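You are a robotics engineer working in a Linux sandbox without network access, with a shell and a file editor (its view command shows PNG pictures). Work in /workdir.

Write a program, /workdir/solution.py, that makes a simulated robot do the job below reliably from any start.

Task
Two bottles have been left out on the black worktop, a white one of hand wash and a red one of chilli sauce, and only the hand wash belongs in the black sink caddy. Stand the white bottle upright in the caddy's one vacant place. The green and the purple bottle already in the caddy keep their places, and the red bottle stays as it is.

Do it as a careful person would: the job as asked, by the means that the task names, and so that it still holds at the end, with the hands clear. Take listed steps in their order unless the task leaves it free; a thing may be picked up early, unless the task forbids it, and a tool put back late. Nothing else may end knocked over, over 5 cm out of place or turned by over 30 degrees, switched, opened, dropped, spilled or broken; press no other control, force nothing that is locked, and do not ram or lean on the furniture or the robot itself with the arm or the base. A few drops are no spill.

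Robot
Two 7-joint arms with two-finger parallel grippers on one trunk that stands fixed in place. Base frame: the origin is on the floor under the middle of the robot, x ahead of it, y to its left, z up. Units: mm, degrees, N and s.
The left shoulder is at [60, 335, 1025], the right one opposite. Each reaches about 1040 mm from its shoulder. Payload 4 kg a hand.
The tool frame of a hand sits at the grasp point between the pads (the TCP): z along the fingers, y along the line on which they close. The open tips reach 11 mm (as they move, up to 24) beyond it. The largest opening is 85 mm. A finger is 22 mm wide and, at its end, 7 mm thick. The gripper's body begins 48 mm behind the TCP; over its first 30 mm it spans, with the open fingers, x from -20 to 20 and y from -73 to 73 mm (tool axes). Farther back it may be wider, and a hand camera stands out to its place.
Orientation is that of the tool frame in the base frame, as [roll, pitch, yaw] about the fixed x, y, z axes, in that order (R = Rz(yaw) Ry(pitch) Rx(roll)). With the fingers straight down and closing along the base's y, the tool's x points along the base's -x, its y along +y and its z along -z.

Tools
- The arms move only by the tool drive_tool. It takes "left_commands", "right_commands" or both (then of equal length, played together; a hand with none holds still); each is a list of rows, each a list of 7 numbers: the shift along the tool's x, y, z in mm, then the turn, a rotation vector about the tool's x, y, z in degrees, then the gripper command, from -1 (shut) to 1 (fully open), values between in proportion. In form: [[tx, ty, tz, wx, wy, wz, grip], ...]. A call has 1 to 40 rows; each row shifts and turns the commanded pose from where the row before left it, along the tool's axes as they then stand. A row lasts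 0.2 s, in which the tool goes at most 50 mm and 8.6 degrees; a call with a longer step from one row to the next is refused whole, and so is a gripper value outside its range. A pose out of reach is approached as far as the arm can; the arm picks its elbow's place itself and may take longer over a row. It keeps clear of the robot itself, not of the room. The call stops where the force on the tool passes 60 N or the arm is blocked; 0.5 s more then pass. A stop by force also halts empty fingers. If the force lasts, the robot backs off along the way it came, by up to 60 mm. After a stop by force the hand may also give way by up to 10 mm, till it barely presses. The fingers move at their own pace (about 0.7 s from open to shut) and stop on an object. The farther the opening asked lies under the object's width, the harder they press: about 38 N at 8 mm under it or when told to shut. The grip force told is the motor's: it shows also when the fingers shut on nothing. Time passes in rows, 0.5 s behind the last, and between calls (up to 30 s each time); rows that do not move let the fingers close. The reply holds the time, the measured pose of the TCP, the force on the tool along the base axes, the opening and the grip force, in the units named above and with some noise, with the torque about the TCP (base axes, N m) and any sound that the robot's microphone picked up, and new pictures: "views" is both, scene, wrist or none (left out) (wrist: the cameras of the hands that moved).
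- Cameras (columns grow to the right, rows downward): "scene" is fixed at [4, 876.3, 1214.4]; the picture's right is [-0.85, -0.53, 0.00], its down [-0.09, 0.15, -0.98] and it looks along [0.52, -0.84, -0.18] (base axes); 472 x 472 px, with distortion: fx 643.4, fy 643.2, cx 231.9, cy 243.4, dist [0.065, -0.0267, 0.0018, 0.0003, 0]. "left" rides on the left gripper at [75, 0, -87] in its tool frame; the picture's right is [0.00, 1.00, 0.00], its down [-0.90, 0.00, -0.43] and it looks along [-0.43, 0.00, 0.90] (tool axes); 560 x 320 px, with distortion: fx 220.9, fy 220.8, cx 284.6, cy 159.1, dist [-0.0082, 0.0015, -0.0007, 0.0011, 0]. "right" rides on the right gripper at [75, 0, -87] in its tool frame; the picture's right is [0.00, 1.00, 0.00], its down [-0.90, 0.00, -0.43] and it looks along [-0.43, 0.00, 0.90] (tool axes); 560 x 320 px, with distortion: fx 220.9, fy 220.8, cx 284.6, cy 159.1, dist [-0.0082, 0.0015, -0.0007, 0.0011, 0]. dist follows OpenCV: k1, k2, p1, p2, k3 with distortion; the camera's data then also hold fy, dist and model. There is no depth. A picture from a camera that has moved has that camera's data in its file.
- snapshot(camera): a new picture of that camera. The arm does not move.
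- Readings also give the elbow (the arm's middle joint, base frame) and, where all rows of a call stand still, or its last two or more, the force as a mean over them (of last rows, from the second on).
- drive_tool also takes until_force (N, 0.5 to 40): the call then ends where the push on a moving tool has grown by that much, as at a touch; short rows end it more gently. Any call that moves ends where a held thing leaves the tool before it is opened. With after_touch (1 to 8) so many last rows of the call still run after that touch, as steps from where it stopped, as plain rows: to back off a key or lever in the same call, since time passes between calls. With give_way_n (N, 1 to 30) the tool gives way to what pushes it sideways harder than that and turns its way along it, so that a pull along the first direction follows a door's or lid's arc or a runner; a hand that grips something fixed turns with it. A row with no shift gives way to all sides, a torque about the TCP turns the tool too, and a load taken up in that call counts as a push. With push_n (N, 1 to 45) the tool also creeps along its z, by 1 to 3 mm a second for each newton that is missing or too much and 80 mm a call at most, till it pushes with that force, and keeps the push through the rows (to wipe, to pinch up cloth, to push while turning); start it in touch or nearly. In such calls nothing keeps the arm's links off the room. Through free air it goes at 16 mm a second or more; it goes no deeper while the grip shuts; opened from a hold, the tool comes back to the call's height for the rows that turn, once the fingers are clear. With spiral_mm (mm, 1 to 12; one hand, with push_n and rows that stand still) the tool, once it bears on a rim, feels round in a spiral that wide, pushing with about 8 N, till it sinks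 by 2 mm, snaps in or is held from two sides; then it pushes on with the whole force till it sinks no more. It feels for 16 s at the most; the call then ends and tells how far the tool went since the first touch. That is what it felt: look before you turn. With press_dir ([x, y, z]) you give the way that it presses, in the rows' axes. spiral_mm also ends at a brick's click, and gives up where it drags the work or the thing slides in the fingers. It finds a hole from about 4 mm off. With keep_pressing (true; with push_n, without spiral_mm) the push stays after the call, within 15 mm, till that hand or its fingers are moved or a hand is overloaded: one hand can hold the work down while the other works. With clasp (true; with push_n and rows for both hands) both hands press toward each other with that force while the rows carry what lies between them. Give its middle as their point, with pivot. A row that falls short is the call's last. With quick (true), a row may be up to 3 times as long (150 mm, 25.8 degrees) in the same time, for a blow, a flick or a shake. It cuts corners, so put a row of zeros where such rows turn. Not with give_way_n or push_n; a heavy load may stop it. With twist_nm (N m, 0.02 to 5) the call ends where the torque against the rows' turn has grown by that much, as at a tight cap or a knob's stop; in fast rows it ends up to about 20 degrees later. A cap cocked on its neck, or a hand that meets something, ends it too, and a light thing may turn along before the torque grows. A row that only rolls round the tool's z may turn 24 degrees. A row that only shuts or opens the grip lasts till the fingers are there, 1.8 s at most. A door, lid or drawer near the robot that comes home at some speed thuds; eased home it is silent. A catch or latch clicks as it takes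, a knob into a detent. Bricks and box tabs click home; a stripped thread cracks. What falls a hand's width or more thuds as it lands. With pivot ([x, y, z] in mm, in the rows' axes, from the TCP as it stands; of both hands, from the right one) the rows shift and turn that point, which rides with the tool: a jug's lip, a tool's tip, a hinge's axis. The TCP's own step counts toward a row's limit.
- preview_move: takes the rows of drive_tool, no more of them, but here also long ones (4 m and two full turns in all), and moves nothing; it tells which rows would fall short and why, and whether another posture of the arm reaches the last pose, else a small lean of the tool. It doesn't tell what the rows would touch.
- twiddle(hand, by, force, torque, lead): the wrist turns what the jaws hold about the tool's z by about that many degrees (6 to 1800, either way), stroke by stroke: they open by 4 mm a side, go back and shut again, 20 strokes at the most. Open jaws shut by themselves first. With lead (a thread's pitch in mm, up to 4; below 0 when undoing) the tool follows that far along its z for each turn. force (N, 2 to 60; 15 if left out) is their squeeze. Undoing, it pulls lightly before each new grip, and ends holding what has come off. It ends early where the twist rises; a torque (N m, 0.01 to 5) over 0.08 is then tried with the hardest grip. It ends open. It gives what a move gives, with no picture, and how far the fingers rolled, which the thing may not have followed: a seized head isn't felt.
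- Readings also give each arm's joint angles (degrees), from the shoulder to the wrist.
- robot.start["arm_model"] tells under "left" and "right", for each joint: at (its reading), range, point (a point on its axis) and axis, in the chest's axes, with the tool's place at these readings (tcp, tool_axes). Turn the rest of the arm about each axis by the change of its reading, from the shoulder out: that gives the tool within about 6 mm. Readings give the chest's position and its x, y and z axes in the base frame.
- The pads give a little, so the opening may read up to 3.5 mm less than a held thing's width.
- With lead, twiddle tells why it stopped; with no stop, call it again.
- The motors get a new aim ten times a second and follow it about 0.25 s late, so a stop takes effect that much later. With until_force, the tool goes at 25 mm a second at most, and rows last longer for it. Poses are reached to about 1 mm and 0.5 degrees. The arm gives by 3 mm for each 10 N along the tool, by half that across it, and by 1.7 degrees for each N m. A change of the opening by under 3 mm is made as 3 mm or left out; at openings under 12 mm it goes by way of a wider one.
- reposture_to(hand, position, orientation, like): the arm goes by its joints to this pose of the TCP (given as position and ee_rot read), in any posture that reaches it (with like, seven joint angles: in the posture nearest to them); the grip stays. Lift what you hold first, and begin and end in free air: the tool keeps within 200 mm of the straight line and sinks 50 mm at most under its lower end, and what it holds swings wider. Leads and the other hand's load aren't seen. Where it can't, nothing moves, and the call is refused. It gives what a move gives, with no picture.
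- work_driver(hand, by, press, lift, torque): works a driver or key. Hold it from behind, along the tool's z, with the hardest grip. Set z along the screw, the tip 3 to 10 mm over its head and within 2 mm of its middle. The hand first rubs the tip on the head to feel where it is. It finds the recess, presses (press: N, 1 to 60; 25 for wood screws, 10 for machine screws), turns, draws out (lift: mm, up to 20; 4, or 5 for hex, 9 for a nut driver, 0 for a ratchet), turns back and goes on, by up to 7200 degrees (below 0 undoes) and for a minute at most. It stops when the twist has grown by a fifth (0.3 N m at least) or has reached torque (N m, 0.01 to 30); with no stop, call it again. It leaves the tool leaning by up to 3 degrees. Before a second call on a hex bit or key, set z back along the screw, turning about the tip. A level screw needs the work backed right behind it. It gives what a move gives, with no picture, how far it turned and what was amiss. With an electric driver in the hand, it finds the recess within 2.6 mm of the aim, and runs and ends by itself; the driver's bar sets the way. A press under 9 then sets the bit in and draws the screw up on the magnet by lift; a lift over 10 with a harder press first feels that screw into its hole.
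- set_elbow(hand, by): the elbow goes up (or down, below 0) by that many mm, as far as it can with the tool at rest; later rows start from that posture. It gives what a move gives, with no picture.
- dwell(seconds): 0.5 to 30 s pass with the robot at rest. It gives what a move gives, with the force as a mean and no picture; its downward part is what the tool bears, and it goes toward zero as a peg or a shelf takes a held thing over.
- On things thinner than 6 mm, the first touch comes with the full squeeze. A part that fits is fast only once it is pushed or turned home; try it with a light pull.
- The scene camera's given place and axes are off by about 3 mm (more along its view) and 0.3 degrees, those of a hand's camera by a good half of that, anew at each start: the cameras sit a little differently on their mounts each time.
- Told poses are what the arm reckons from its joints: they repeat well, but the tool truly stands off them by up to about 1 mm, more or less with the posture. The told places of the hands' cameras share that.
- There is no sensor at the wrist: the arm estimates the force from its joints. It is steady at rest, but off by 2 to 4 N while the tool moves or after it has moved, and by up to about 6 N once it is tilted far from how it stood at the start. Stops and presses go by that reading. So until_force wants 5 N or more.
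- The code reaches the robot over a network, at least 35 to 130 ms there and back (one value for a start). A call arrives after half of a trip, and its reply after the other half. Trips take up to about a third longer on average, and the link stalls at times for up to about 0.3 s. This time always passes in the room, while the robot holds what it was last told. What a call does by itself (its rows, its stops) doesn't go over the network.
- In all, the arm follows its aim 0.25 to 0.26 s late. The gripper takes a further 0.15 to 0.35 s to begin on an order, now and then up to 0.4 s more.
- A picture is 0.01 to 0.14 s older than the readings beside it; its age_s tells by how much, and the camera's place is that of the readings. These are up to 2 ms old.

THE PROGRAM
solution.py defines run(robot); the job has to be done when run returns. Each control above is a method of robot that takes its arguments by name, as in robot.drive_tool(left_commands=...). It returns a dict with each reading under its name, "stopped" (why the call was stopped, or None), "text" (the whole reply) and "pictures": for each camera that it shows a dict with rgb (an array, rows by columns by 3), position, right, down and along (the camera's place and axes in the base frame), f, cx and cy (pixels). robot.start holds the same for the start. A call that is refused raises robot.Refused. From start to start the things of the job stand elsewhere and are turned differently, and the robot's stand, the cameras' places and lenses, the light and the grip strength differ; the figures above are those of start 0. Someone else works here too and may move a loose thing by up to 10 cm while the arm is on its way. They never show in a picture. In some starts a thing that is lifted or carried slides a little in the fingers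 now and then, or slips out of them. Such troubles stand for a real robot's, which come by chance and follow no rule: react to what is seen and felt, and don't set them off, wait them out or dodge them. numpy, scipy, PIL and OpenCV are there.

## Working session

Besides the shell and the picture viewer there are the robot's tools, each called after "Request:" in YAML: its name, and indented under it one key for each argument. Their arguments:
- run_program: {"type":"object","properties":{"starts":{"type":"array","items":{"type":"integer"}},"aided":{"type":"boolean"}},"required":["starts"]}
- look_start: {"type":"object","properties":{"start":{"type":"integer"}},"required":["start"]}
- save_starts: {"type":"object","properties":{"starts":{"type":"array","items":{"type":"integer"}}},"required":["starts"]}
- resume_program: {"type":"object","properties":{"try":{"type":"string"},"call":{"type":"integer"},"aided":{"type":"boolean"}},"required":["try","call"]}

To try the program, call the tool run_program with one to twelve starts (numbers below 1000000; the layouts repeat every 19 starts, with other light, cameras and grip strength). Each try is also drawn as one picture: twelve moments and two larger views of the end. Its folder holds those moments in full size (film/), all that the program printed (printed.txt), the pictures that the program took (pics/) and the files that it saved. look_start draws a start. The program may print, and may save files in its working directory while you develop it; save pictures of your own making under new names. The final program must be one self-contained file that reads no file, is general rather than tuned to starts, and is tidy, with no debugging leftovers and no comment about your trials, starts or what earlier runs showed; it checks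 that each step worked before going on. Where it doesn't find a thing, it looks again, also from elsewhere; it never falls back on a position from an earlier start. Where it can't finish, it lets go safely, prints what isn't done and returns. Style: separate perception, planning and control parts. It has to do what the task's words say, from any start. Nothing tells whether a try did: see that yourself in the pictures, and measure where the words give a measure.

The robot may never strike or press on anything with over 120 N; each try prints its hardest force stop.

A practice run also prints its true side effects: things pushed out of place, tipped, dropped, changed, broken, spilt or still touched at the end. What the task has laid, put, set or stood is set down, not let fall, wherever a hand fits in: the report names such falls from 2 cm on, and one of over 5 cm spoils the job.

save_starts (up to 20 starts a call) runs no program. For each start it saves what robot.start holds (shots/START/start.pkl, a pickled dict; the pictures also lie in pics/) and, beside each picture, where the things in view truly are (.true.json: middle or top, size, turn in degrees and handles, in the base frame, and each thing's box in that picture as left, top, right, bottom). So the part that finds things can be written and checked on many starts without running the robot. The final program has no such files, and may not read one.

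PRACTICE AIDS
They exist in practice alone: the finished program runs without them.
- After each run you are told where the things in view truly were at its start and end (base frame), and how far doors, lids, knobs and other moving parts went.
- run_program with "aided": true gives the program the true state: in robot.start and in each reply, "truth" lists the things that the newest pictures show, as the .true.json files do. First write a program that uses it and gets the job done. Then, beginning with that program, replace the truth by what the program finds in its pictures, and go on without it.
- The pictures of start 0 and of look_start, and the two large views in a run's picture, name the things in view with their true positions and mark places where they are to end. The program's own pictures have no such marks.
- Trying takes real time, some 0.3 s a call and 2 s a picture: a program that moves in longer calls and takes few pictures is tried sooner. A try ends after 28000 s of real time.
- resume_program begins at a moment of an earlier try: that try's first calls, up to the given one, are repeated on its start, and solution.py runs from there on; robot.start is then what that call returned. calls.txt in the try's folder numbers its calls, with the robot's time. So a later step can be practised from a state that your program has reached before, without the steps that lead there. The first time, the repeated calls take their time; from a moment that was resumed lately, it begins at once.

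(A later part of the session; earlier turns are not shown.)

View /workdir/dev/m_right_0.png

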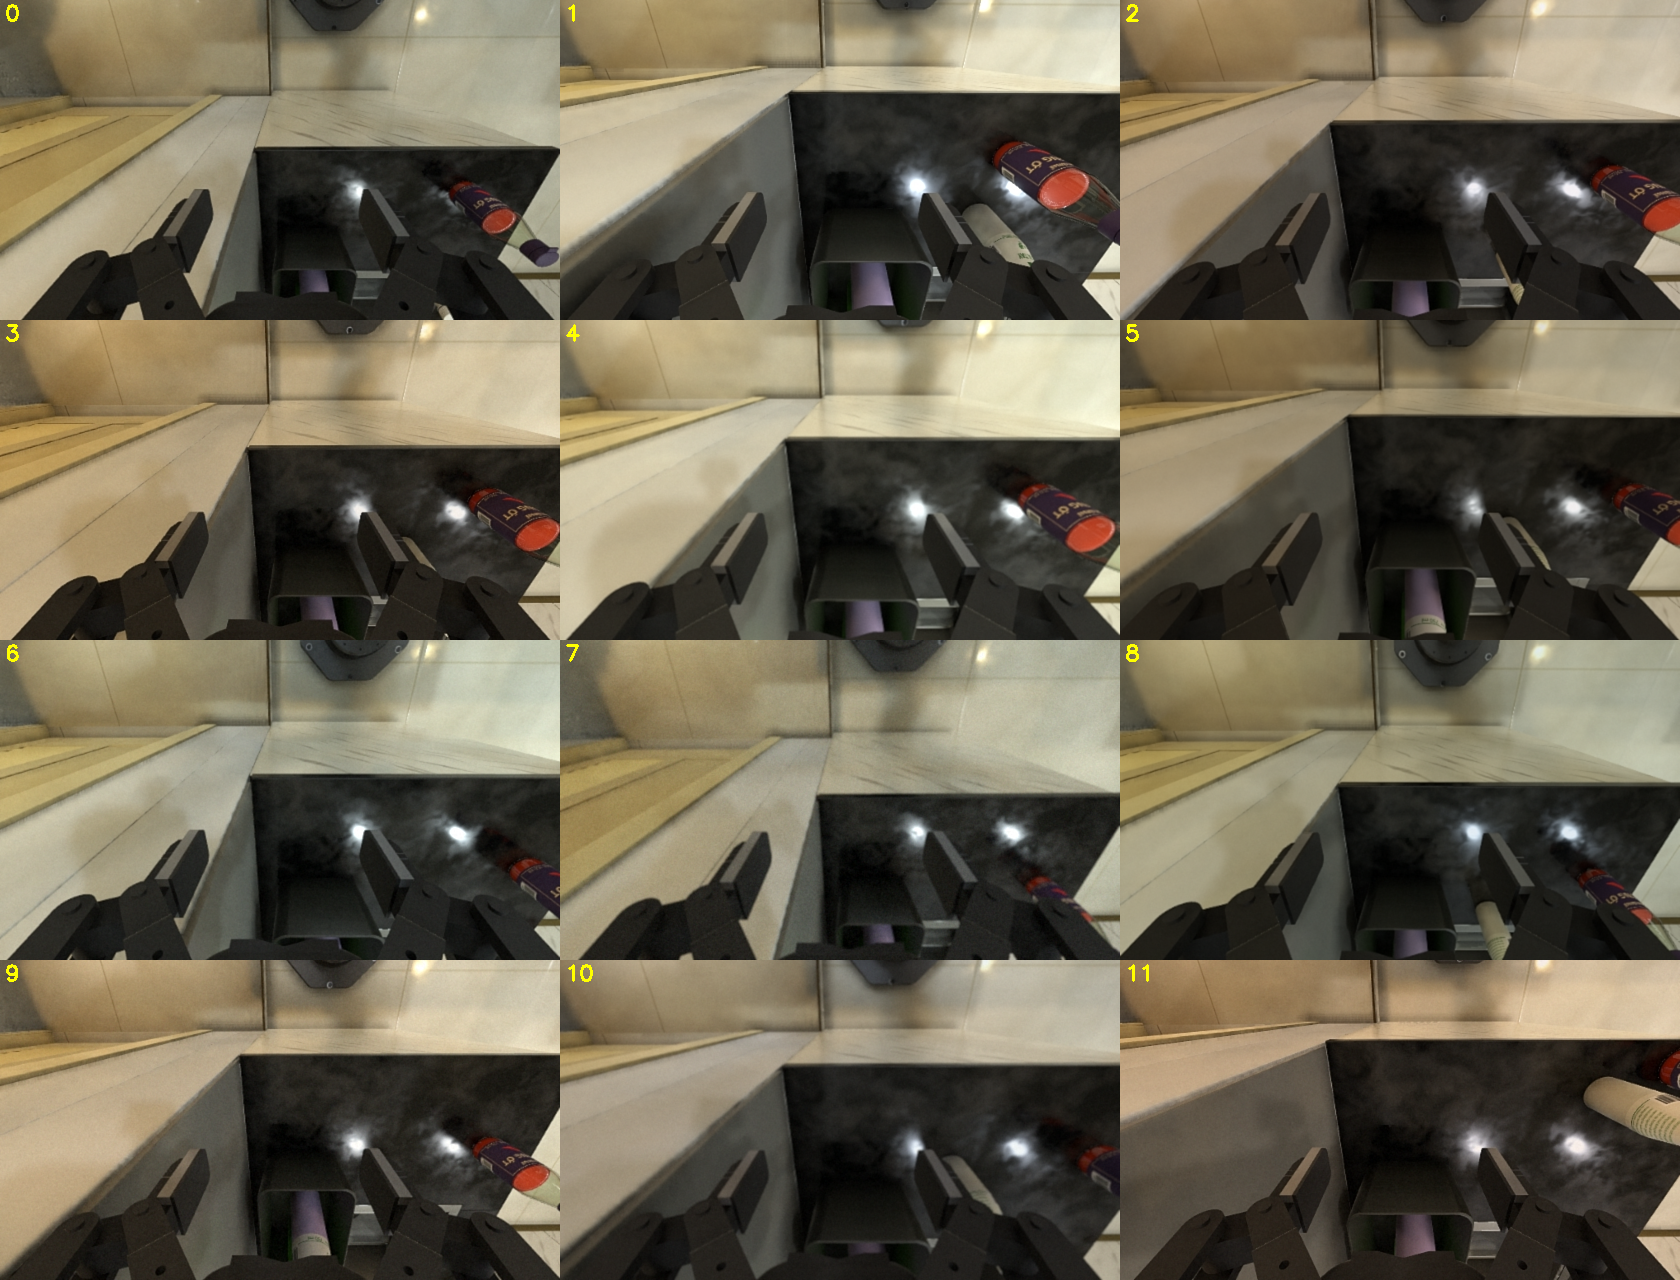

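View /workdir/runs/002_start1/pics/000_scene.png

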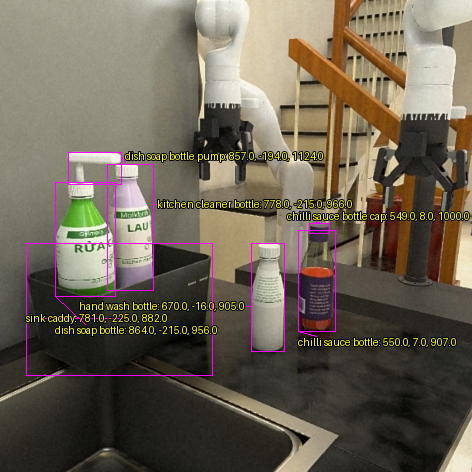

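```bash
cd /workdir; cat > dev/base.py <<'E'
import numpy as np, cv2, pickle
from scipy.spatial.transform import Rotation as Rot
def frame(t,h):
    t,h=np.radians([t,h])
    z=np.array([np.sin(t)*np.cos(h),np.sin(t)*np.sin(h),-np.cos(t)])
    x=np.array([np.cos(t)*np.cos(h),np.cos(t)*np.sin(h),np.sin(t)])
    return np.column_stack([x,np.cross(z,x),z])
class Arm:
    def __init__(s,robot,side):
        s.robot=robot; s.side=side; s.r=robot.start; s.grip=1.0; s.log=[]
    def pose(s):
        return np.array(s.r[s.side+'_position'],float),Rot.from_euler('xyz',s.r[s.side+'_ee_rot'],degrees=True).as_matrix()
    def rows(s,p,R,step=40,turn=8):
        p0,R0=s.pose(); w=Rot.from_matrix(R0.T@R).as_rotvec()
        n=int(max(1,np.ceil(max(np.linalg.norm(p-p0)/step,np.degrees(np.linalg.norm(w))/turn))))
        out=[]
        for i in range(n):
            Ri=R0@Rot.from_rotvec(w*i/n).as_matrix()
            out.append([*map(float,Ri.T@(p-p0)/n),*map(float,np.degrees(w)/n),s.grip])
        return out
    def drive(s,rows,**k):
        for i in range(0,len(rows),40):
            s.r=s.robot.drive_tool(**{s.side+'_commands':rows[i:i+40]},**k)
        r=s.r
        print(round(r['time'],1),s.side,r[s.side+'_position'],r[s.side+'_ee_rot'],'F',r[s.side+'_ft_force'],'gap',r[s.side+'_finger_gap'],r[s.side+'_finger_force'],'q',r[s.side+'_joint angles'],'el',r[s.side+'_elbow'],r['stopped'])
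        return r
    def move(s,p,R=None,step=40,**k):
        if R is None: R=s.pose()[1]
        return s.drive(s.rows(np.array(p,float),R,step),**k)
    def set(s,g):
        s.grip=g; return s.drive([[0,0,0,0,0,0,g]])
    def snap(s,cam=None,tag=''):
        r=s.robot.snapshot(camera=cam or s.side); r=dict(r); r['tag']=tag; s.log.append(r); return r
    def save(s):
        pickle.dump(s.log,open('log.pkl','wb'))
E
cat dev/base.py > solution.py; cat >> solution.py <<'E'
def run(robot):
    L=Arm(robot,'left')
    T={t['name']:t for t in robot.start['truth']} if isinstance(robot.start['truth'],list) else robot.start['truth']
    print(T)
    p,R=L.pose()
    L.move([450,130,1220])
    L.move([450,130,1220],frame(0,90))
    L.move([500,100,1220],frame(20,0))
    L.move([600,30,1220],frame(45,-20))
    r=L.snap(); print(r['text']); print(r.keys())
    L.move([650,-100,1220],frame(45,-20)); L.snap()
    L.move([680,-200,1160],frame(45,-30)); L.snap()
    L.move([600,-100,1160],frame(70,-30)); L.snap()
    L.move([600,0,1250],frame(100,-30)); L.snap()
    L.move([600,30,1220],frame(45,-20))
    W=np.array(T['hand wash bottle']['centre'])
    L.move([W[0]-40,W[1],1070],frame(45,-10)); L.snap()
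    L.move([W[0],W[1],1030],frame(45,-10)); L.snap()
    L.move([W[0],W[1],978],frame(45,-10),step=15); L.snap(); L.snap('scene')
    L.set(-1); L.snap()
    print(robot.dwell(seconds=1)['text'])
    L.move([W[0],W[1],1130],step=20); L.snap(); L.snap('scene')
    print(robot.dwell(seconds=1)['text'])
    L.move([700,-215,1130],frame(45,-30),step=20); L.snap(); L.snap('scene'); L.snap('right')
    L.move([700,-215,1000],step=20); L.snap(); L.snap('scene'); L.snap('right')
    r=L.move([700,-215,970],step=3,until_force=5); print(r['text']); L.snap()
    L.set(0.3); L.snap()
    p,R=L.pose()
    L.move(p-60*R[:,2],step=15); L.snap()
    L.move(p-60*R[:,2]+[0,0,80]); L.snap(); L.snap('scene')
    L.save()
E
```

```text
(no output)
```

Request:
run_program:
  starts: [1]
  aided: true

```text
start 1: the program ran to its end; ended at 38 s after 48 calls; force stops 0; side effects: none; picture: runs/003_start1/film.png
truly, at the start (base frame, mm): hand wash bottle middle [670.0, -16.0, 905.0], turned -110.0 degrees; chilli sauce bottle cap middle [549.0, 8.0, 1000.0], turned to -0.0 degrees (shut 0.0, open 150.0); chilli sauce bottle middle [550.0, 7.0, 907.0], turned -90.0 degrees; kitchen cleaner bottle middle [778.0, -215.0, 966.0], turned -160.0 degrees; sink caddy middle [781.0, -225.0, 882.0], turned -90.0 degrees; dish soap bottle pump middle [857.0, -194.0, 1124.0], slid to -0.0 (shut 0.0, open 16.0); dish soap bottle middle [864.0, -215.0, 956.0], turned -160.0 degrees
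truly, at the end (base frame, mm): hand wash bottle middle [670.0, -16.0, 905.0], turned -110.0 degrees; chilli sauce bottle cap middle [549.0, 8.0, 1000.0], turned to -0.0 degrees (shut 0.0, open 150.0); chilli sauce bottle middle [550.0, 7.0, 907.0], turned -90.0 degrees; kitchen cleaner bottle middle [778.0, -215.0, 966.0], turned -160.0 degrees; dish soap bottle pump middle [857.0, -194.0, 1124.0], slid to -0.0 (shut 0.0, open 16.0); sink caddy middle [781.0, -225.0, 882.0], turned -90.0 degrees; dish soap bottle middle [864.0, -215.0, 956.0], turned -160.0 degrees
truly, parts that move: chilli sauce bottle cap turns from 0 (shut) to 150 (open) degrees: -0 at the start, -0 to -0 on the way, -0 at the end; dish soap bottle pump slides from 0 (shut) to 16 (open) mm: -0 at the start, -0 to -0 on the way, -0 at the end
t_position: [468.3, 108.3, 1196.4]
left_ee_rot: [174.6, 1.3, 123.5]
left_ft_force: [0.2, -2.2, -0.3]
left_mean force: [0.16, -2.14, -0.28]
left_wrist_torque: [0.18, 0.15, -0.05]
left_finger_gap: 0.0
left_finger_force: 33.3
left_joint angles: [-1.3, 39.8, -91.4, 53.3, 52.8, 117.4, 175.2]
left_elbow: [324.1, 348.0, 1351.8]
right_position: [475.2, -263.6, 1061.5]
right_ee_rot: [180.0, 0.0, -180.0]
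right_ft_force: [1.4, 0.1, 1.4]
right_mean force: [1.35, 0.07, 1.38]
right_wrist_torque: [0.01, 0.18, -0.05]
right_finger_gap: 85.1
right_finger_force: 0.1
right_joint angles: [-35.8, 33.9, -77.7, 84.0, 33.1, 88.1, 139.4]
right_elbow: [240.1, -472.8, 1377.0]
chest position: [0.2, 0.2, 1024.8]
chest axes: [[1.0, 0.0, 0.0], [0.0, 1.0, 0.0], [0.0, 0.0, 1.0]]
21.4 left [468.8, 105.9, 1195.0] [174.1, 1.3, 122.5] F [-1.0, -1.6, -0.4] gap 0.0 33.7 q [-0.9, 39.8, -91.3, 53.6, 53.2, 117.2, 175.9] el [324.0, 345.9, 1352.1] None
23.7 left [512.9, 44.0, 1155.6] [173.9, 1.8, 123.0] F [-0.1, 0.0, -1.4] gap 0.0 33.5 q [10.7, 48.5, -91.4, 45.6, 65.5, 117.4, 175.2] el [368.0, 283.9, 1308.2] None
33.4 left [551.9, -15.6, 1105.9] [173.5, 3.2, 123.8] F [0.2, -0.9, 0.4] gap 0.0 34.2 q [19.6, 58.4, -99.7, 38.3, 83.7, 117.6, 175.3] el [399.1, 222.9, 1250.0] None
time: 33.4
left_position: [551.9, -15.6, 1105.9]
left_ee_rot: [173.5, 3.2, 123.8]
left_ft_force: [0.2, -0.9, 0.4]
left_wrist_torque: [-0.01, 0.19, 0.11]
left_finger_gap: 0.0
left_finger_force: 34.2
left_joint angles: [19.6, 58.4, -99.7, 38.3, 83.7, 117.6, 175.3]
left_elbow: [399.1, 222.9, 1250.0]
right_position: [475.2, -263.6, 1061.6]
right_ee_rot: [180.0, 0.1, -180.0]
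right_ft_force: [1.2, 0.2, 1.4]
right_wrist_torque: [0.04, 0.12, -0.03]
right_finger_gap: 85.1
right_finger_force: 0.1
right_joint angles: [-35.8, 33.9, -77.7, 84.0, 33.1, 88.1, 139.4]
right_elbow: [240.0, -473.1, 1378.0]
left joints allow a turn about the tool's z of: [0.0, -350.0]
chest position: [0.2, 0.2, 1024.8]
chest axes: [[1.0, 0.0, 0.0], [0.0, 1.0, 0.0], [0.0, 0.0, 1.0]]
35.4 left [551.9, -15.6, 1105.9] [173.5, 3.2, 123.8] F [0.2, -0.9, 0.5] gap 55.7 0.1 q [19.6, 58.4, -99.7, 38.3, 83.6, 117.6, 175.3] el [399.1, 222.9, 1250.0] None
36.3 left [551.9, -15.6, 1105.9] [173.5, 3.2, 123.8] F [0.2, -0.8, 0.5] gap 55.7 0.1 q [19.6, 58.4, -99.7, 38.3, 83.6, 117.6, 175.3] el [399.1, 222.9, 1250.0] None
37.3 left [550.2, -15.3, 1110.2] [173.5, 3.6, 123.8] F [-0.5, -0.6, -0.9] gap 55.7 0.0 q [19.3, 58.0, -99.9, 38.6, 83.3, 117.5, 175.0] el [398.1, 224.9, 1252.9] None
```

```bash
cd /workdir; sed -i 's/frame(0,90)/frame(0,-90)/' solution.py; head -c 2500 runs/003_start1/printed.txt; ls runs/003_start1
```

```text
{'hand wash bottle': {'name': 'hand wash bottle', 'centre': [670.0, -16.0, 905.0], 'size': [52.0, 52.0, 170.0], 'yaw': -110.0, 'tilt': 0, 'foot_top_z': [820.0, 990.0]}, 'chilli sauce bottle cap': {'name': 'chilli sauce bottle cap', 'centre': [549.0, 8.0, 1000.0], 'handles': [[531.0, 8.0, 1002.0]], 'moves': 'turns', 'axis': [0.0, 1.0, 0.0], 'pivot': [568.0, 8.0, 994.0], 'now': -0.0, 'shut_open': [0.0, 150.0]}, 'chilli sauce bottle': {'name': 'chilli sauce bottle', 'centre': [550.0, 7.0, 907.0], 'size': [58.0, 58.0, 174.0], 'yaw': -90.0, 'tilt': 0, 'foot_top_z': [820.0, 994.0]}, 'kitchen cleaner bottle': {'name': 'kitchen cleaner bottle', 'centre': [778.0, -215.0, 966.0], 'size': [68.0, 68.0, 285.0], 'yaw': -160.0, 'tilt': 0, 'foot_top_z': [824.0, 1109.0]}, 'sink caddy':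 {'name': 'sink caddy', 'centre': [781.0, -225.0, 882.0], 'size': [170.0, 270.0, 125.0], 'yaw': -90.0, 'tilt': 0, 'foot_top_z': [820.0, 945.0]}, 'dish soap bottle pump': {'name': 'dish soap bottle pump', 'centre': [857.0, -194.0, 1124.0], 'handles': [[864.0, -215.0, 1133.0]], 'moves': 'slides', 'axis': [0.0, 0.0, -1.0], 'now': -0.0, 'shut_open': [0.0, 16.0]}, 'dish soap bottle': {'name': 'dish soap bottle', 'centre': [864.0, -215.0, 956.0], 'size': [80.0, 80.0, 265.0], 'yaw': -160.0, 'tilt': 0, 'foot_top_z': [824.0, 1089.0]}}
1.6 left [450.1, 129.6, 1220.0] [-179.9, -0.1, -180.0] F [-1.2, -0.1, -0.8] gap 85.1 0.1 q [10.6, 22.6, -31.8, 48.9, 12.4, 111.2, 144.1] el [217.0, 307.1, 1414.9] None
4.0 left [449.1, 129.9, 1218.5] [-179.9, 0.4, 131.4] F [-1.7, -1.3, 0.2] gap 85.1 0.0 q [-4.1, 33.6, -79.2, 49.4, 37.8, 117.2, 175.4] el [286.1, 357.1, 1379.0] None
4.8 left [449.1, 130.2, 1217.1] [179.6, 0.4, 130.4] F [-1.8, -0.9, -1.1] gap 85.1 0.0 q [-4.3, 34.1, -81.0, 50.0, 39.3, 117.4, 175.5] el [289.0, 358.1, 1377.1] None
5.7 left [449.1, 128.4, 1216.1] [179.6, 0.4, 129.9] F [-2.2, -0.7, 0.5] gap 85.1 0.0 q [-4.2, 34.2, -81.1, 50.1, 39.3, 117.2, 175.7] el [290.0, 358.0, 1376.2] None
taken
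dict_keys(['stopped', 'text', 'taken', 'truth', 'pictures', 'tag'])
6.7 left [449.4, 127.6, 1214.8] [178.8, 0.4, 128.9] F [-1.3, -0.1, -0.8] gap 85.1 0.1 q [-4.1, 34.9, -83.3, 50.7, 41.4, 117.6, 175.5] el [293.9, 358.1, 1373.9] None
7.7 left [450.3, 125.2, 1213.5] [178.6, 0.8, 128.1] F [-1.2, -1.7, 2.1] gap 85.1 0.1 q [-4.1, 34.9, -83.5, 51.1, 41.6, 117.0, 176.0] el [293.8, 358.0, 1373.1] None
8.7 left [450.3, 123.2, 1212.0] [177.5, 0.7, 127.0] F [-1.1, -1.1, -2.0] gap 85.1 0.1 q [-3.8, 35.7, -86.0, 51.9, 44.1, 117.calls.txt
film
film.png
log.pkl
pics
printed.txt
solution.py
```

Request:
run_program:
  starts: [1]
  aided: true

```text
start 1: the program ran to its end; ended at 46 s after 45 calls; force stops 0; side effects: none; picture: runs/004_start1/film.png
truly, at the start (base frame, mm): hand wash bottle middle [670.0, -16.0, 905.0], turned -110.0 degrees; chilli sauce bottle cap middle [549.0, 8.0, 1000.0], turned to -0.0 degrees (shut 0.0, open 150.0); chilli sauce bottle middle [550.0, 7.0, 907.0], turned -90.0 degrees; kitchen cleaner bottle middle [778.0, -215.0, 966.0], turned -160.0 degrees; sink caddy middle [781.0, -225.0, 882.0], turned -90.0 degrees; dish soap bottle pump middle [857.0, -194.0, 1124.0], slid to -0.0 (shut 0.0, open 16.0); dish soap bottle middle [864.0, -215.0, 956.0], turned -160.0 degrees
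truly, at the end (base frame, mm): hand wash bottle middle [672.0, -18.0, 905.0], turned -110.0 degrees; kitchen cleaner bottle middle [778.0, -215.0, 966.0], turned -160.0 degrees; dish soap bottle pump middle [857.0, -194.0, 1124.0], slid to -0.0 (shut 0.0, open 16.0); chilli sauce bottle cap middle [549.0, 8.0, 1000.0], turned to -0.0 degrees (shut 0.0, open 150.0); sink caddy middle [781.0, -225.0, 882.0], turned -90.0 degrees; dish soap bottle middle [864.0, -215.0, 956.0], turned -160.0 degrees; chilli sauce bottle middle [550.0, 7.0, 907.0], turned -90.0 degrees
truly, parts that move: chilli sauce bottle cap turns from 0 (shut) to 150 (open) degrees: -0 at the start, -0 to -0 on the way, -0 at the end; dish soap bottle pump slides from 0 (shut) to 16 (open) mm: -0 at the start, -0 to -0 on the way, -0 at the end; sink tap lever turns from 0 (shut) to 50 (open) degrees: 0 at the start, 0 to 0 on the way, 0 at the end
9.6, -17.2, 1050.9]
left_ee_rot: [179.9, -45.1, -9.9]
left_ft_force: [-1.3, -5.2, -1.8]
left_mean force: [-1.32, -5.21, -1.9]
left_wrist_torque: [0.5, -0.15, 0.5]
left_finger_gap: 0.0
left_finger_force: 34.4
left_joint angles: [63.6, 34.1, 43.0, 83.6, -11.3, 27.4, -16.8]
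left_elbow: [173.1, 118.9, 1371.0]
right_position: [475.3, -263.4, 1061.5]
right_ee_rot: [180.0, 0.0, -180.0]
right_ft_force: [-0.4, 0.1, 1.2]
right_mean force: [-0.38, 0.06, 1.2]
right_wrist_torque: [-0.05, -0.03, -0.01]
right_finger_gap: 85.1
right_finger_force: 0.1
right_joint angles: [-35.8, 33.9, -77.6, 84.0, 33.0, 88.1, 139.3]
right_elbow: [240.0, -472.9, 1377.0]
chest position: [0.2, 0.2, 1024.8]
chest axes: [[1.0, 0.0, 0.0], [0.0, 1.0, 0.0], [0.0, 0.0, 1.0]]
35.4 left [699.9, -214.2, 1129.6] [-179.7, -45.0, -30.2] F [0.5, -5.5, -1.8] gap 0.0 34.2 q [51.8, 49.1, 28.2, 34.2, -15.8, 54.9, -7.4] el [262.9, 82.1, 1298.0] None
37.9 left [699.7, -216.4, 1000.9] [-179.8, -45.1, -30.2] F [-1.4, -3.3, -1.3] gap 0.0 33.9 q [55.1, 51.2, 27.5, 54.8, -18.2, 33.1, -4.4] el [254.0, 62.9, 1286.0] None
41.2 left [700.2, -215.9, 969.4] [-179.8, -45.1, -30.1] F [0.1, -4.2, -2.3] gap 0.0 34.1 q [55.0, 52.7, 26.4, 57.7, -18.5, 28.8, -4.0] el [258.0, 58.0, 1278.2] None
time: 41.2
left_position: [700.2, -215.9, 969.4]
left_ee_rot: [-179.8, -45.1, -30.1]
left_ft_force: [0.1, -4.2, -2.3]
left_wrist_torque: [0.11, -0.01, 0.57]
left_finger_gap: 0.0
left_finger_force: 34.1
left_joint angles: [55.0, 52.7, 26.4, 57.7, -18.5, 28.8, -4.0]
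left_elbow: [258.0, 58.0, 1278.2]
right_position: [475.3, -263.4, 1061.5]
right_ee_rot: [180.0, 0.0, -180.0]
right_ft_force: [-0.9, -0.8, 0.8]
right_wrist_torque: [0.09, -0.21, 0.02]
right_finger_gap: 85.1
right_finger_force: 0.0
right_joint angles: [-35.8, 33.9, -77.6, 84.0, 33.0, 88.1, 139.3]
right_elbow: [239.9, -472.9, 1377.0]
left joints allow a turn about the tool's z of: [220.0, -190.0]
chest position: [0.2, 0.2, 1024.8]
chest axes: [[1.0, 0.0, 0.0], [0.0, 1.0, 0.0], [0.0, 0.0, 1.0]]
42.9 left [700.2, -215.8, 969.5] [-179.8, -45.1, -30.2] F [0.0, -4.2, -2.3] gap 55.7 0.1 q [55.0, 52.7, 26.4, 57.7, -18.5, 28.8, -4.0] el [258.0, 58.0, 1278.2] None
44.5 left [663.8, -194.4, 1012.0] [-179.8, -45.1, -30.2] F [-0.2, -3.9, -2.3] gap 55.7 0.1 q [58.3, 44.7, 27.6, 66.3, -16.7, 28.4, -4.0] el [222.2, 79.9, 1322.1] None
45.7 left [663.5, -194.6, 1092.2] [-179.7, -45.0, -30.2] F [0.2, -4.3, -1.8] gap 55.7 0.1 q [57.7, 41.9, 29.1, 56.2, -14.8, 41.1, -5.8] el [217.0, 94.1, 1335.9] None
```

```bash
cd /workdir; grep -E '^[0-9.]+ left' runs/004_start1/printed.txt; ls runs/004_start1/pics; cat runs/004_start1/calls.txt | cut -c1-150 | head -50
```

```text
1.6 left [450.1, 129.6, 1220.0] [-179.9, -0.1, -180.0] F [-1.2, -0.1, -0.8] gap 85.1 0.1 q [10.6, 22.6, -31.8, 48.9, 12.4, 111.2, 144.1] el [217.0, 307.1, 1414.9] None
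4.7 left [450.0, 129.3, 1220.1] [179.9, 0.0, -89.8] F [-0.4, -2.6, -0.8] gap 85.1 0.1 q [19.1, 20.9, -14.8, 49.1, 5.5, 110.7, 58.8] el [202.0, 287.0, 1418.1] None
7.7 left [500.1, 100.4, 1219.5] [179.9, -19.9, -0.2] F [-1.8, -3.3, 0.6] gap 85.1 0.0 q [32.7, 13.9, -2.1, 61.9, 11.5, 87.5, -33.2] el [148.0, 280.1, 1433.1] None
9.3 left [599.2, 29.6, 1220.7] [-179.6, -45.1, -20.0] F [-0.9, -3.7, -1.5] gap 85.1 0.2 q [30.7, 12.3, -4.6, 77.2, 16.1, 47.6, -21.2] el [138.9, 289.2, 1436.0] None
10.9 left [650.0, -99.7, 1219.4] [-179.7, -45.0, -20.3] F [-0.4, -4.1, -1.4] gap 85.1 0.1 q [41.1, 30.6, -3.5, 50.1, 21.5, 58.5, -27.7] el [224.9, 194.1, 1386.9] None
13.2 left [679.9, -200.2, 1160.4] [-180.0, -45.1, -30.1] F [0.3, -4.9, -0.8] gap 85.1 0.1 q [41.9, 44.1, -7.4, 36.8, 19.0, 56.2, -19.5] el [280.8, 139.0, 1328.1] None
16.5 left [600.3, -99.8, 1159.8] [179.3, -69.9, -29.6] F [-2.2, -6.6, -3.2] gap 85.1 0.0 q [82.9, 24.2, 54.2, 103.0, 34.7, -10.2, -53.2] el [89.9, 154.8, 1406.1] None
18.1 left [599.5, -1.0, 1250.6] [0.5, -80.4, 149.7] F [-2.4, -7.9, -2.6] gap 85.1 0.0 q [78.4, 23.0, 59.6, 122.8, 5.9, -57.1, -24.2] el [102.1, 165.9, 1410.1] None
20.9 left [600.5, 30.3, 1219.6] [-179.8, -45.5, -20.3] F [-0.4, -4.6, -2.7] gap 85.1 0.1 q [69.0, 14.1, 47.5, 79.3, -7.8, 45.6, -3.3] el [105.0, 232.9, 1432.1] None
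22.4 left [630.2, -16.0, 1069.6] [179.9, -44.9, -9.8] F [-1.6, -2.7, -1.5] gap 85.1 0.0 q [71.5, 30.2, 48.6, 88.0, -9.1, 28.7, -19.4] el [136.1, 128.2, 1386.2] None
23.8 left [669.8, -16.1, 1030.2] [-180.0, -44.8, -9.9] F [-0.8, -4.0, -3.4] gap 85.1 0.0 q [63.3, 35.3, 42.5, 85.6, -12.6, 24.7, -16.1] el [176.9, 113.1, 1366.1] None
25.3 left [670.0, -16.2, 977.7] [-180.0, -44.9, -9.9] F [-2.9, -4.7, -3.4] gap 85.1 0.0 q [61.7, 38.6, 39.5, 90.0, -14.1, 16.8, -16.1] el [192.0, 99.0, 1351.0] None
27.3 left [670.0, -16.0, 977.9] [179.5, -45.2, -9.6] F [-1.4, -3.8, -1.2] gap 32.8 42.6 q [61.5, 38.4, 39.2, 90.4, -14.2, 16.1, -16.0] el [192.1, 101.1, 1352.0] None
30.4 left [669.6, -17.1, 1051.0] [179.9, -45.1, -9.9] F [-0.6, -5.7, -2.3] gap 0.0 33.9 q [63.5, 34.0, 42.9, 83.6, -11.3, 27.4, -16.7] el [173.1, 118.9, 1371.0] stopped in row 4 (left hand): the held thing left the tool; the commanded pose is now the measured one
35.4 left [699.9, -214.2, 1129.6] [-179.7, -45.0, -30.2] F [0.5, -5.5, -1.8] gap 0.0 34.2 q [51.8, 49.1, 28.2, 34.2, -15.8, 54.9, -7.4] el [262.9, 82.1, 1298.0] None
37.9 left [699.7, -216.4, 1000.9] [-179.8, -45.1, -30.2] F [-1.4, -3.3, -1.3] gap 0.0 33.9 q [55.1, 51.2, 27.5, 54.8, -18.2, 33.1, -4.4] el [254.0, 62.9, 1286.0] None
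41.2 left [700.2, -215.9, 969.4] [-179.8, -45.1, -30.1] F [0.1, -4.2, -2.3] gap 0.0 34.1 q [55.0, 52.7, 26.4, 57.7, -18.5, 28.8, -4.0] el [258.0, 58.0, 1278.2] None
42.9 left [700.2, -215.8, 969.5] [-179.8, -45.1, -30.2] F [0.0, -4.2, -2.3] gap 55.7 0.1 q [55.0, 52.7, 26.4, 57.7, -18.5, 28.8, -4.0] el [258.0, 58.0, 1278.2] None
44.5 left [663.8, -194.4, 1012.0] [-179.8, -45.1, -30.2] F [-0.2, -3.9, -2.3] gap 55.7 0.1 q [58.3, 44.7, 27.6, 66.3, -16.7, 28.4, -4.0] el [222.2, 79.9, 1322.1] None
45.7 left [663.5, -194.6, 1092.2] [-179.7, -45.0, -30.2] F [0.2, -4.3, -1.8] gap 55.7 0.1 q [57.7, 41.9, 29.1, 56.2, -14.8, 41.1, -5.8] el [217.0, 94.1, 1335.9] None
000_left.json
000_left.png
000_right.json
000_right.png
000_scene.json
000_scene.png
006_left.json
006_left.png
008_left.json
008_left.png
011_left.json
011_left.png
013_left.json
013_left.png
015_left.json
015_left.png
019_left.json
019_left.png
022_left.json
022_left.png
024_left.json
024_left.png
025_scene.json
025_scene.png
027_left.json
027_left.png
030_left.json
030_left.png
031_scene.json
031_scene.png
034_left.json
034_left.png
035_scene.json
035_scene.png
036_right.json
036_right.png
038_left.json
038_left.png
039_scene.json
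039_scene.png
040_right.json
040_right.png
042_left.json
042_left.png
044_left.json
044_left.png
047_left.json
047_left.png
049_left.json
049_left.png
050_scene.json
050_scene.png
1 1.6 s drive_tool
2 4.7 s drive_tool
3 7.7 s drive_tool
4 9.3 s drive_tool
5 9.4 s snapshot
6 10.9 s drive_tool
7 11.0 s snapshot
8 13.2 s drive_tool
9 13.4 s snapshot
10 16.5 s drive_tool
11 16.6 s snapshot
12 18.1 s drive_tool
13 18.3 s snapshot
14 20.9 s drive_tool
15 22.4 s drive_tool
16 22.6 s snapshot
17 23.8 s drive_tool
18 23.9 s snapshot
19 25.3 s drive_tool
20 25.5 s snapshot
21 25.6 s snapshot
22 27.3 s drive_tool
23 27.4 s snapshot
24 29.1 s dwell
25 30.4 s drive_tool
26 30.6 s snapshot
27 30.8 s snapshot
28 32.4 s dwell
29 35.4 s drive_tool
30 35.5 s snapshot
31 35.7 s snapshot
32 35.8 s snapshot
33 37.9 s drive_tool
34 38.0 s snapshot
35 38.2 s snapshot
36 38.3 s snapshot
37 41.2 s drive_tool
38 41.3 s snapshot
39 42.9 s drive_tool
40 43.1 s snapshot
41 44.5 s drive_tool
42 44.7 s snapshot
43 45.7 s drive_tool
44 45.9 s snapshot
45 46.0 s snapshot
```

View /workdir/runs/004_start1/film.png

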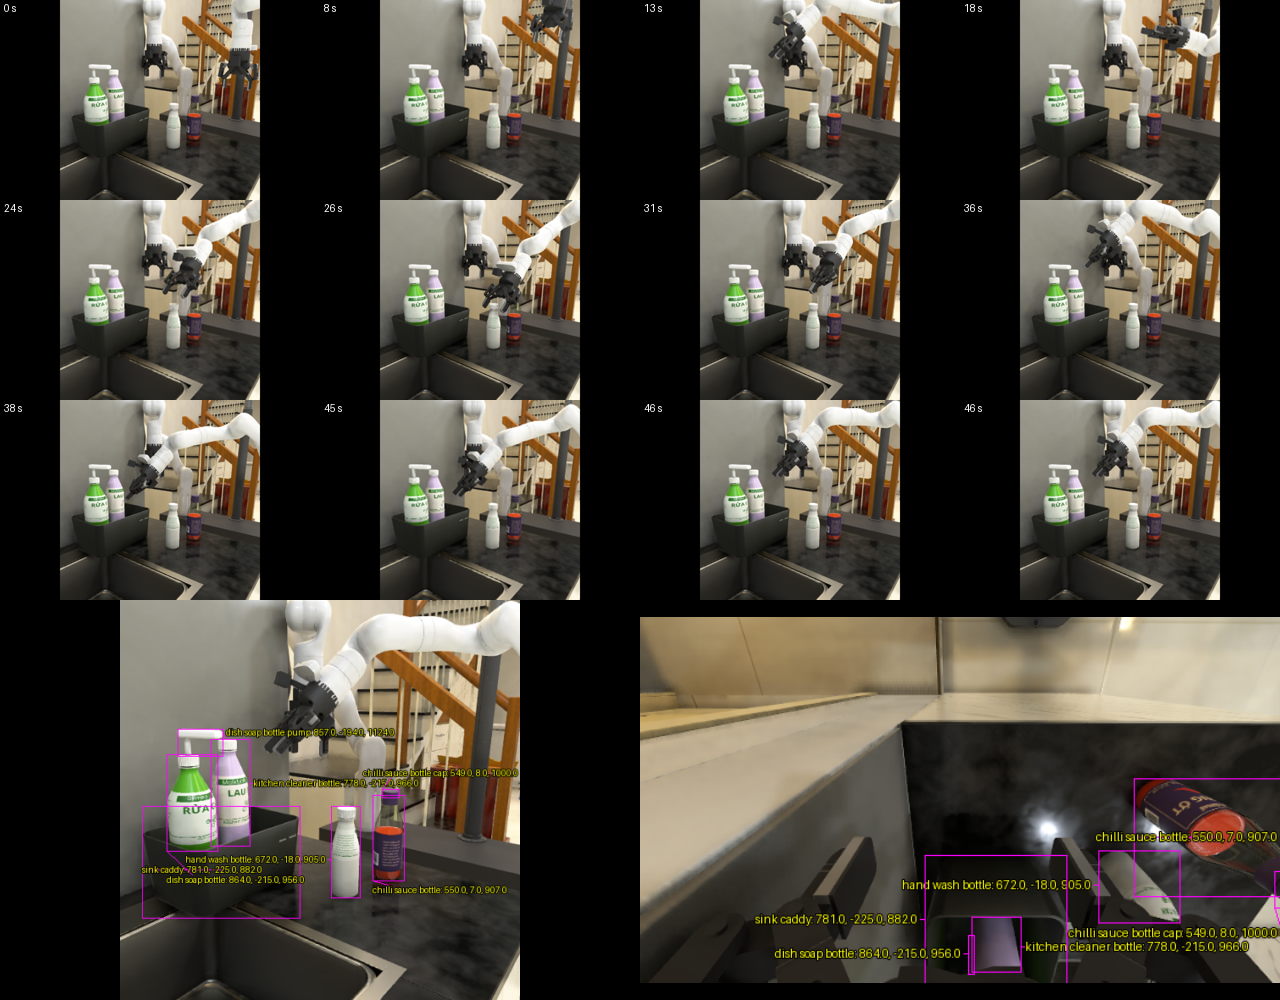

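```bash
cd /workdir; cat > dev/grid.py <<'E'
import sys,cv2,numpy as np,os
out,cols,sc=sys.argv[1],int(sys.argv[2]),float(sys.argv[3])
ims=[]
for f in sys.argv[4:]:
    im=cv2.resize(cv2.imread(f),None,fx=sc,fy=sc,interpolation=cv2.INTER_CUBIC if sc>1 else cv2.INTER_AREA)
    cv2.putText(im,'/'.join(x for x in f.split('/')[-3:] if x!='pics')[:-4],(5,15),0,0.5,(0,255,255),1); ims.append(im)
H=max(i.shape[0] for i in ims);W=max(i.shape[1] for i in ims)
ims=[cv2.copyMakeBorder(i,0,H-i.shape[0],0,W-i.shape[1],0) for i in ims]
while len(ims)%cols: ims.append(np.zeros_like(ims[0]))
cv2.imwrite(out,np.vstack([np.hstack(ims[j:j+cols]) for j in range(0,len(ims),cols)]))
E
P=runs/004_start1/pics; python3 dev/grid.py dev/g.png 3 1 $P/0{06,08,11,13,15,19,22,24,27,30,34,38}_left.png
python3 - <<'E'
import cv2,numpy as np
a=cv2.imread('runs/004_start1/pics/025_scene.png')[170:370,220:370]
b=cv2.imread('shots/8/pics/000_scene.png')[260:440,90:190]
import pickle
b=pickle.load(open('shots/8/start.pkl','rb'))['pictures']['scene']['rgb'][250:450,80:200,::-1]
c=pickle.load(open('shots/12/start.pkl','rb'))['pictures']['scene']['rgb'][250:450,50:150,::-1]
cv2.imwrite('dev/z.png',cv2.resize(np.hstack([a,b,c]),None,fx=4,fy=4,interpolation=cv2.INTER_CUBIC))
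E
```

```text
(no output)
```

View /workdir/dev/g.png

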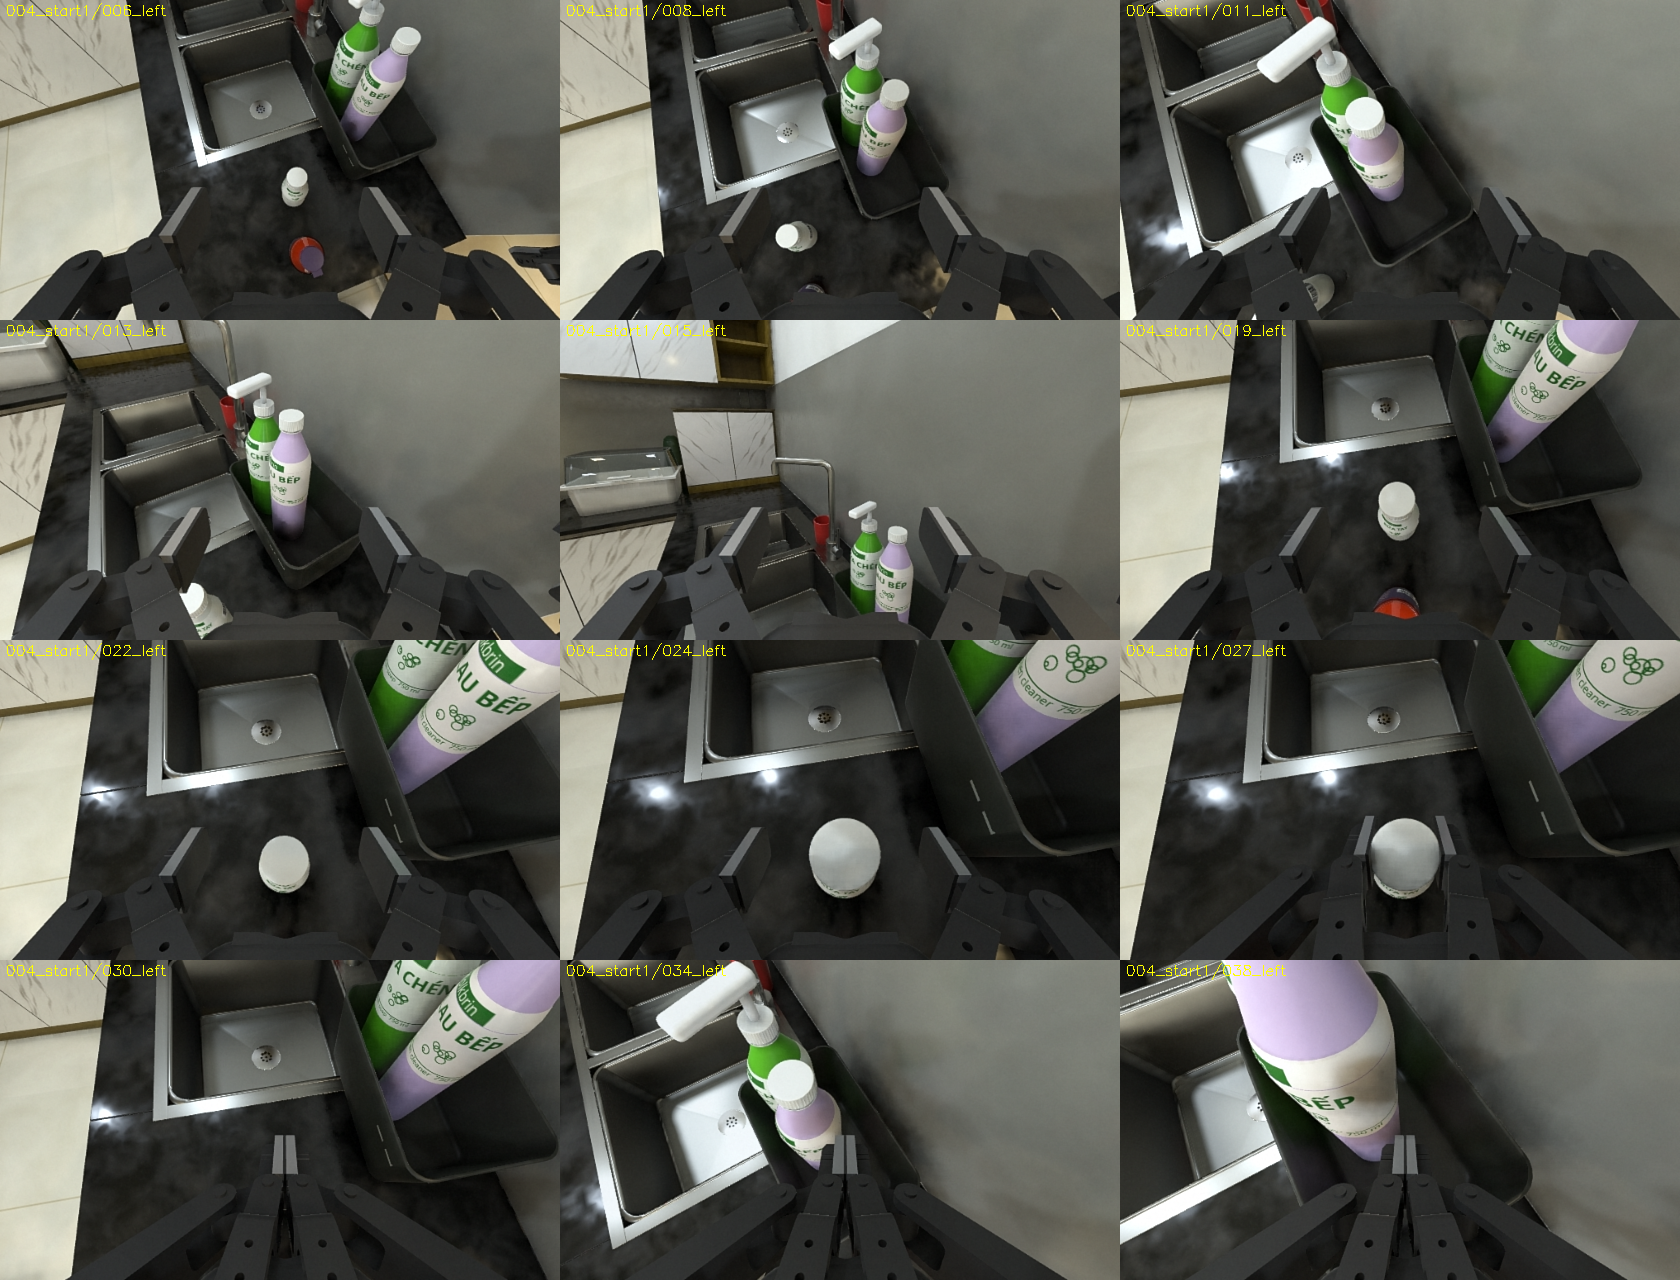

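View /workdir/dev/z.png

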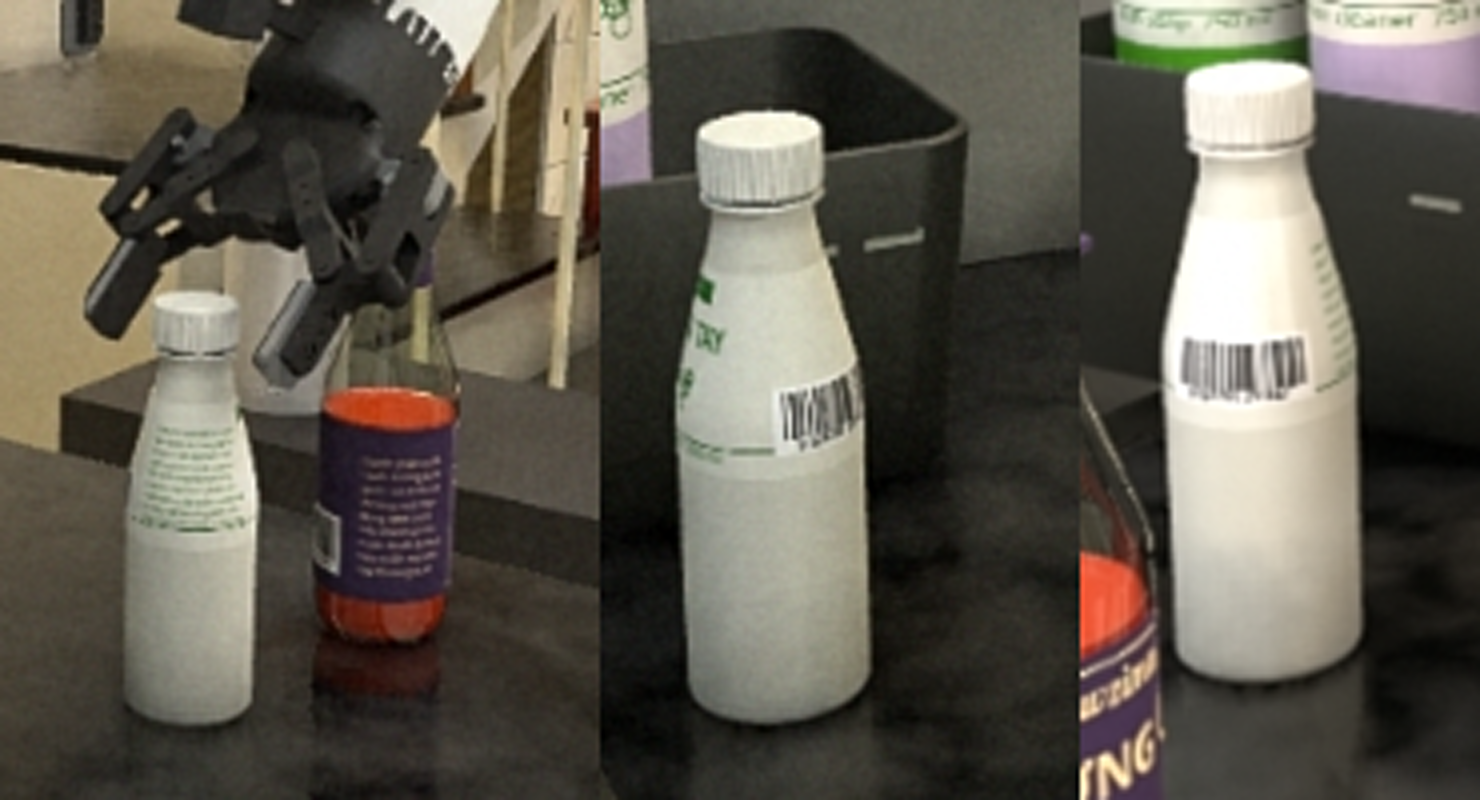

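```bash
cd /workdir; cat dev/base.py > solution.py; cat >> solution.py <<'E'
def truth(r,name='hand wash bottle'):
    for t in r['truth']:
        if t['name']==name and 'centre' in t: return t
def run(robot):
    import io,contextlib
    L=Arm(robot,'left')
    out=[]
    with contextlib.redirect_stdout(io.StringIO()) as buf:
        p,R=L.pose()
        L.move([p[0],p[1],1220])
        L.move([470,130,1220],frame(0,-90))
        L.move([500,100,1220],frame(20,0))
        L.move([600,30,1220],frame(45,-20))
        r=L.snap(tag='survey'); W=truth(r)['centre']; out.append(('survey',W))
        L.move([640,-100,1220],frame(45,-20)); L.snap(tag='caddy')
        L.move([W[0]-40,W[1],1120],frame(45,-20)); r=L.snap(tag='hover'); W=truth(r)['centre']; out.append(('hover',W))
        L.move([W[0],W[1],1035],frame(45,-20)); r=L.snap(tag='pre'); W=truth(r)['centre']; out.append(('pre',W))
        L.move([W[0],W[1],978],frame(45,-20),step=15); r=L.snap(tag='at'); out.append(('at',truth(r)['centre']))
        L.set(-1)
        for z in (988,1010,1060,1130,1130,1130,1060,1000):
            r=L.move([W[0],W[1],z],step=10)
            t=truth(L.snap('scene',tag='lift')) 
            out.append((r['time'],r['left_position'],r['left_finger_gap'],r['left_finger_force'],r['left_ft_force'][2],t and (t['centre'],t['tilt']),r['stopped']))
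            L.snap(tag='held')
            if r['left_finger_gap']<10: break
        else:
            r=L.move([W[0],W[1],960],step=3,until_force=5); out.append((r['left_position'],r['stopped'],r['left_ft_force']))
            L.set(0.5)
            L.move([W[0],W[1],1100])
    for o in out: print(o)
    open('moves.txt','w').write(buf.getvalue())
    L.save()
E
```

```text
(no output)
```

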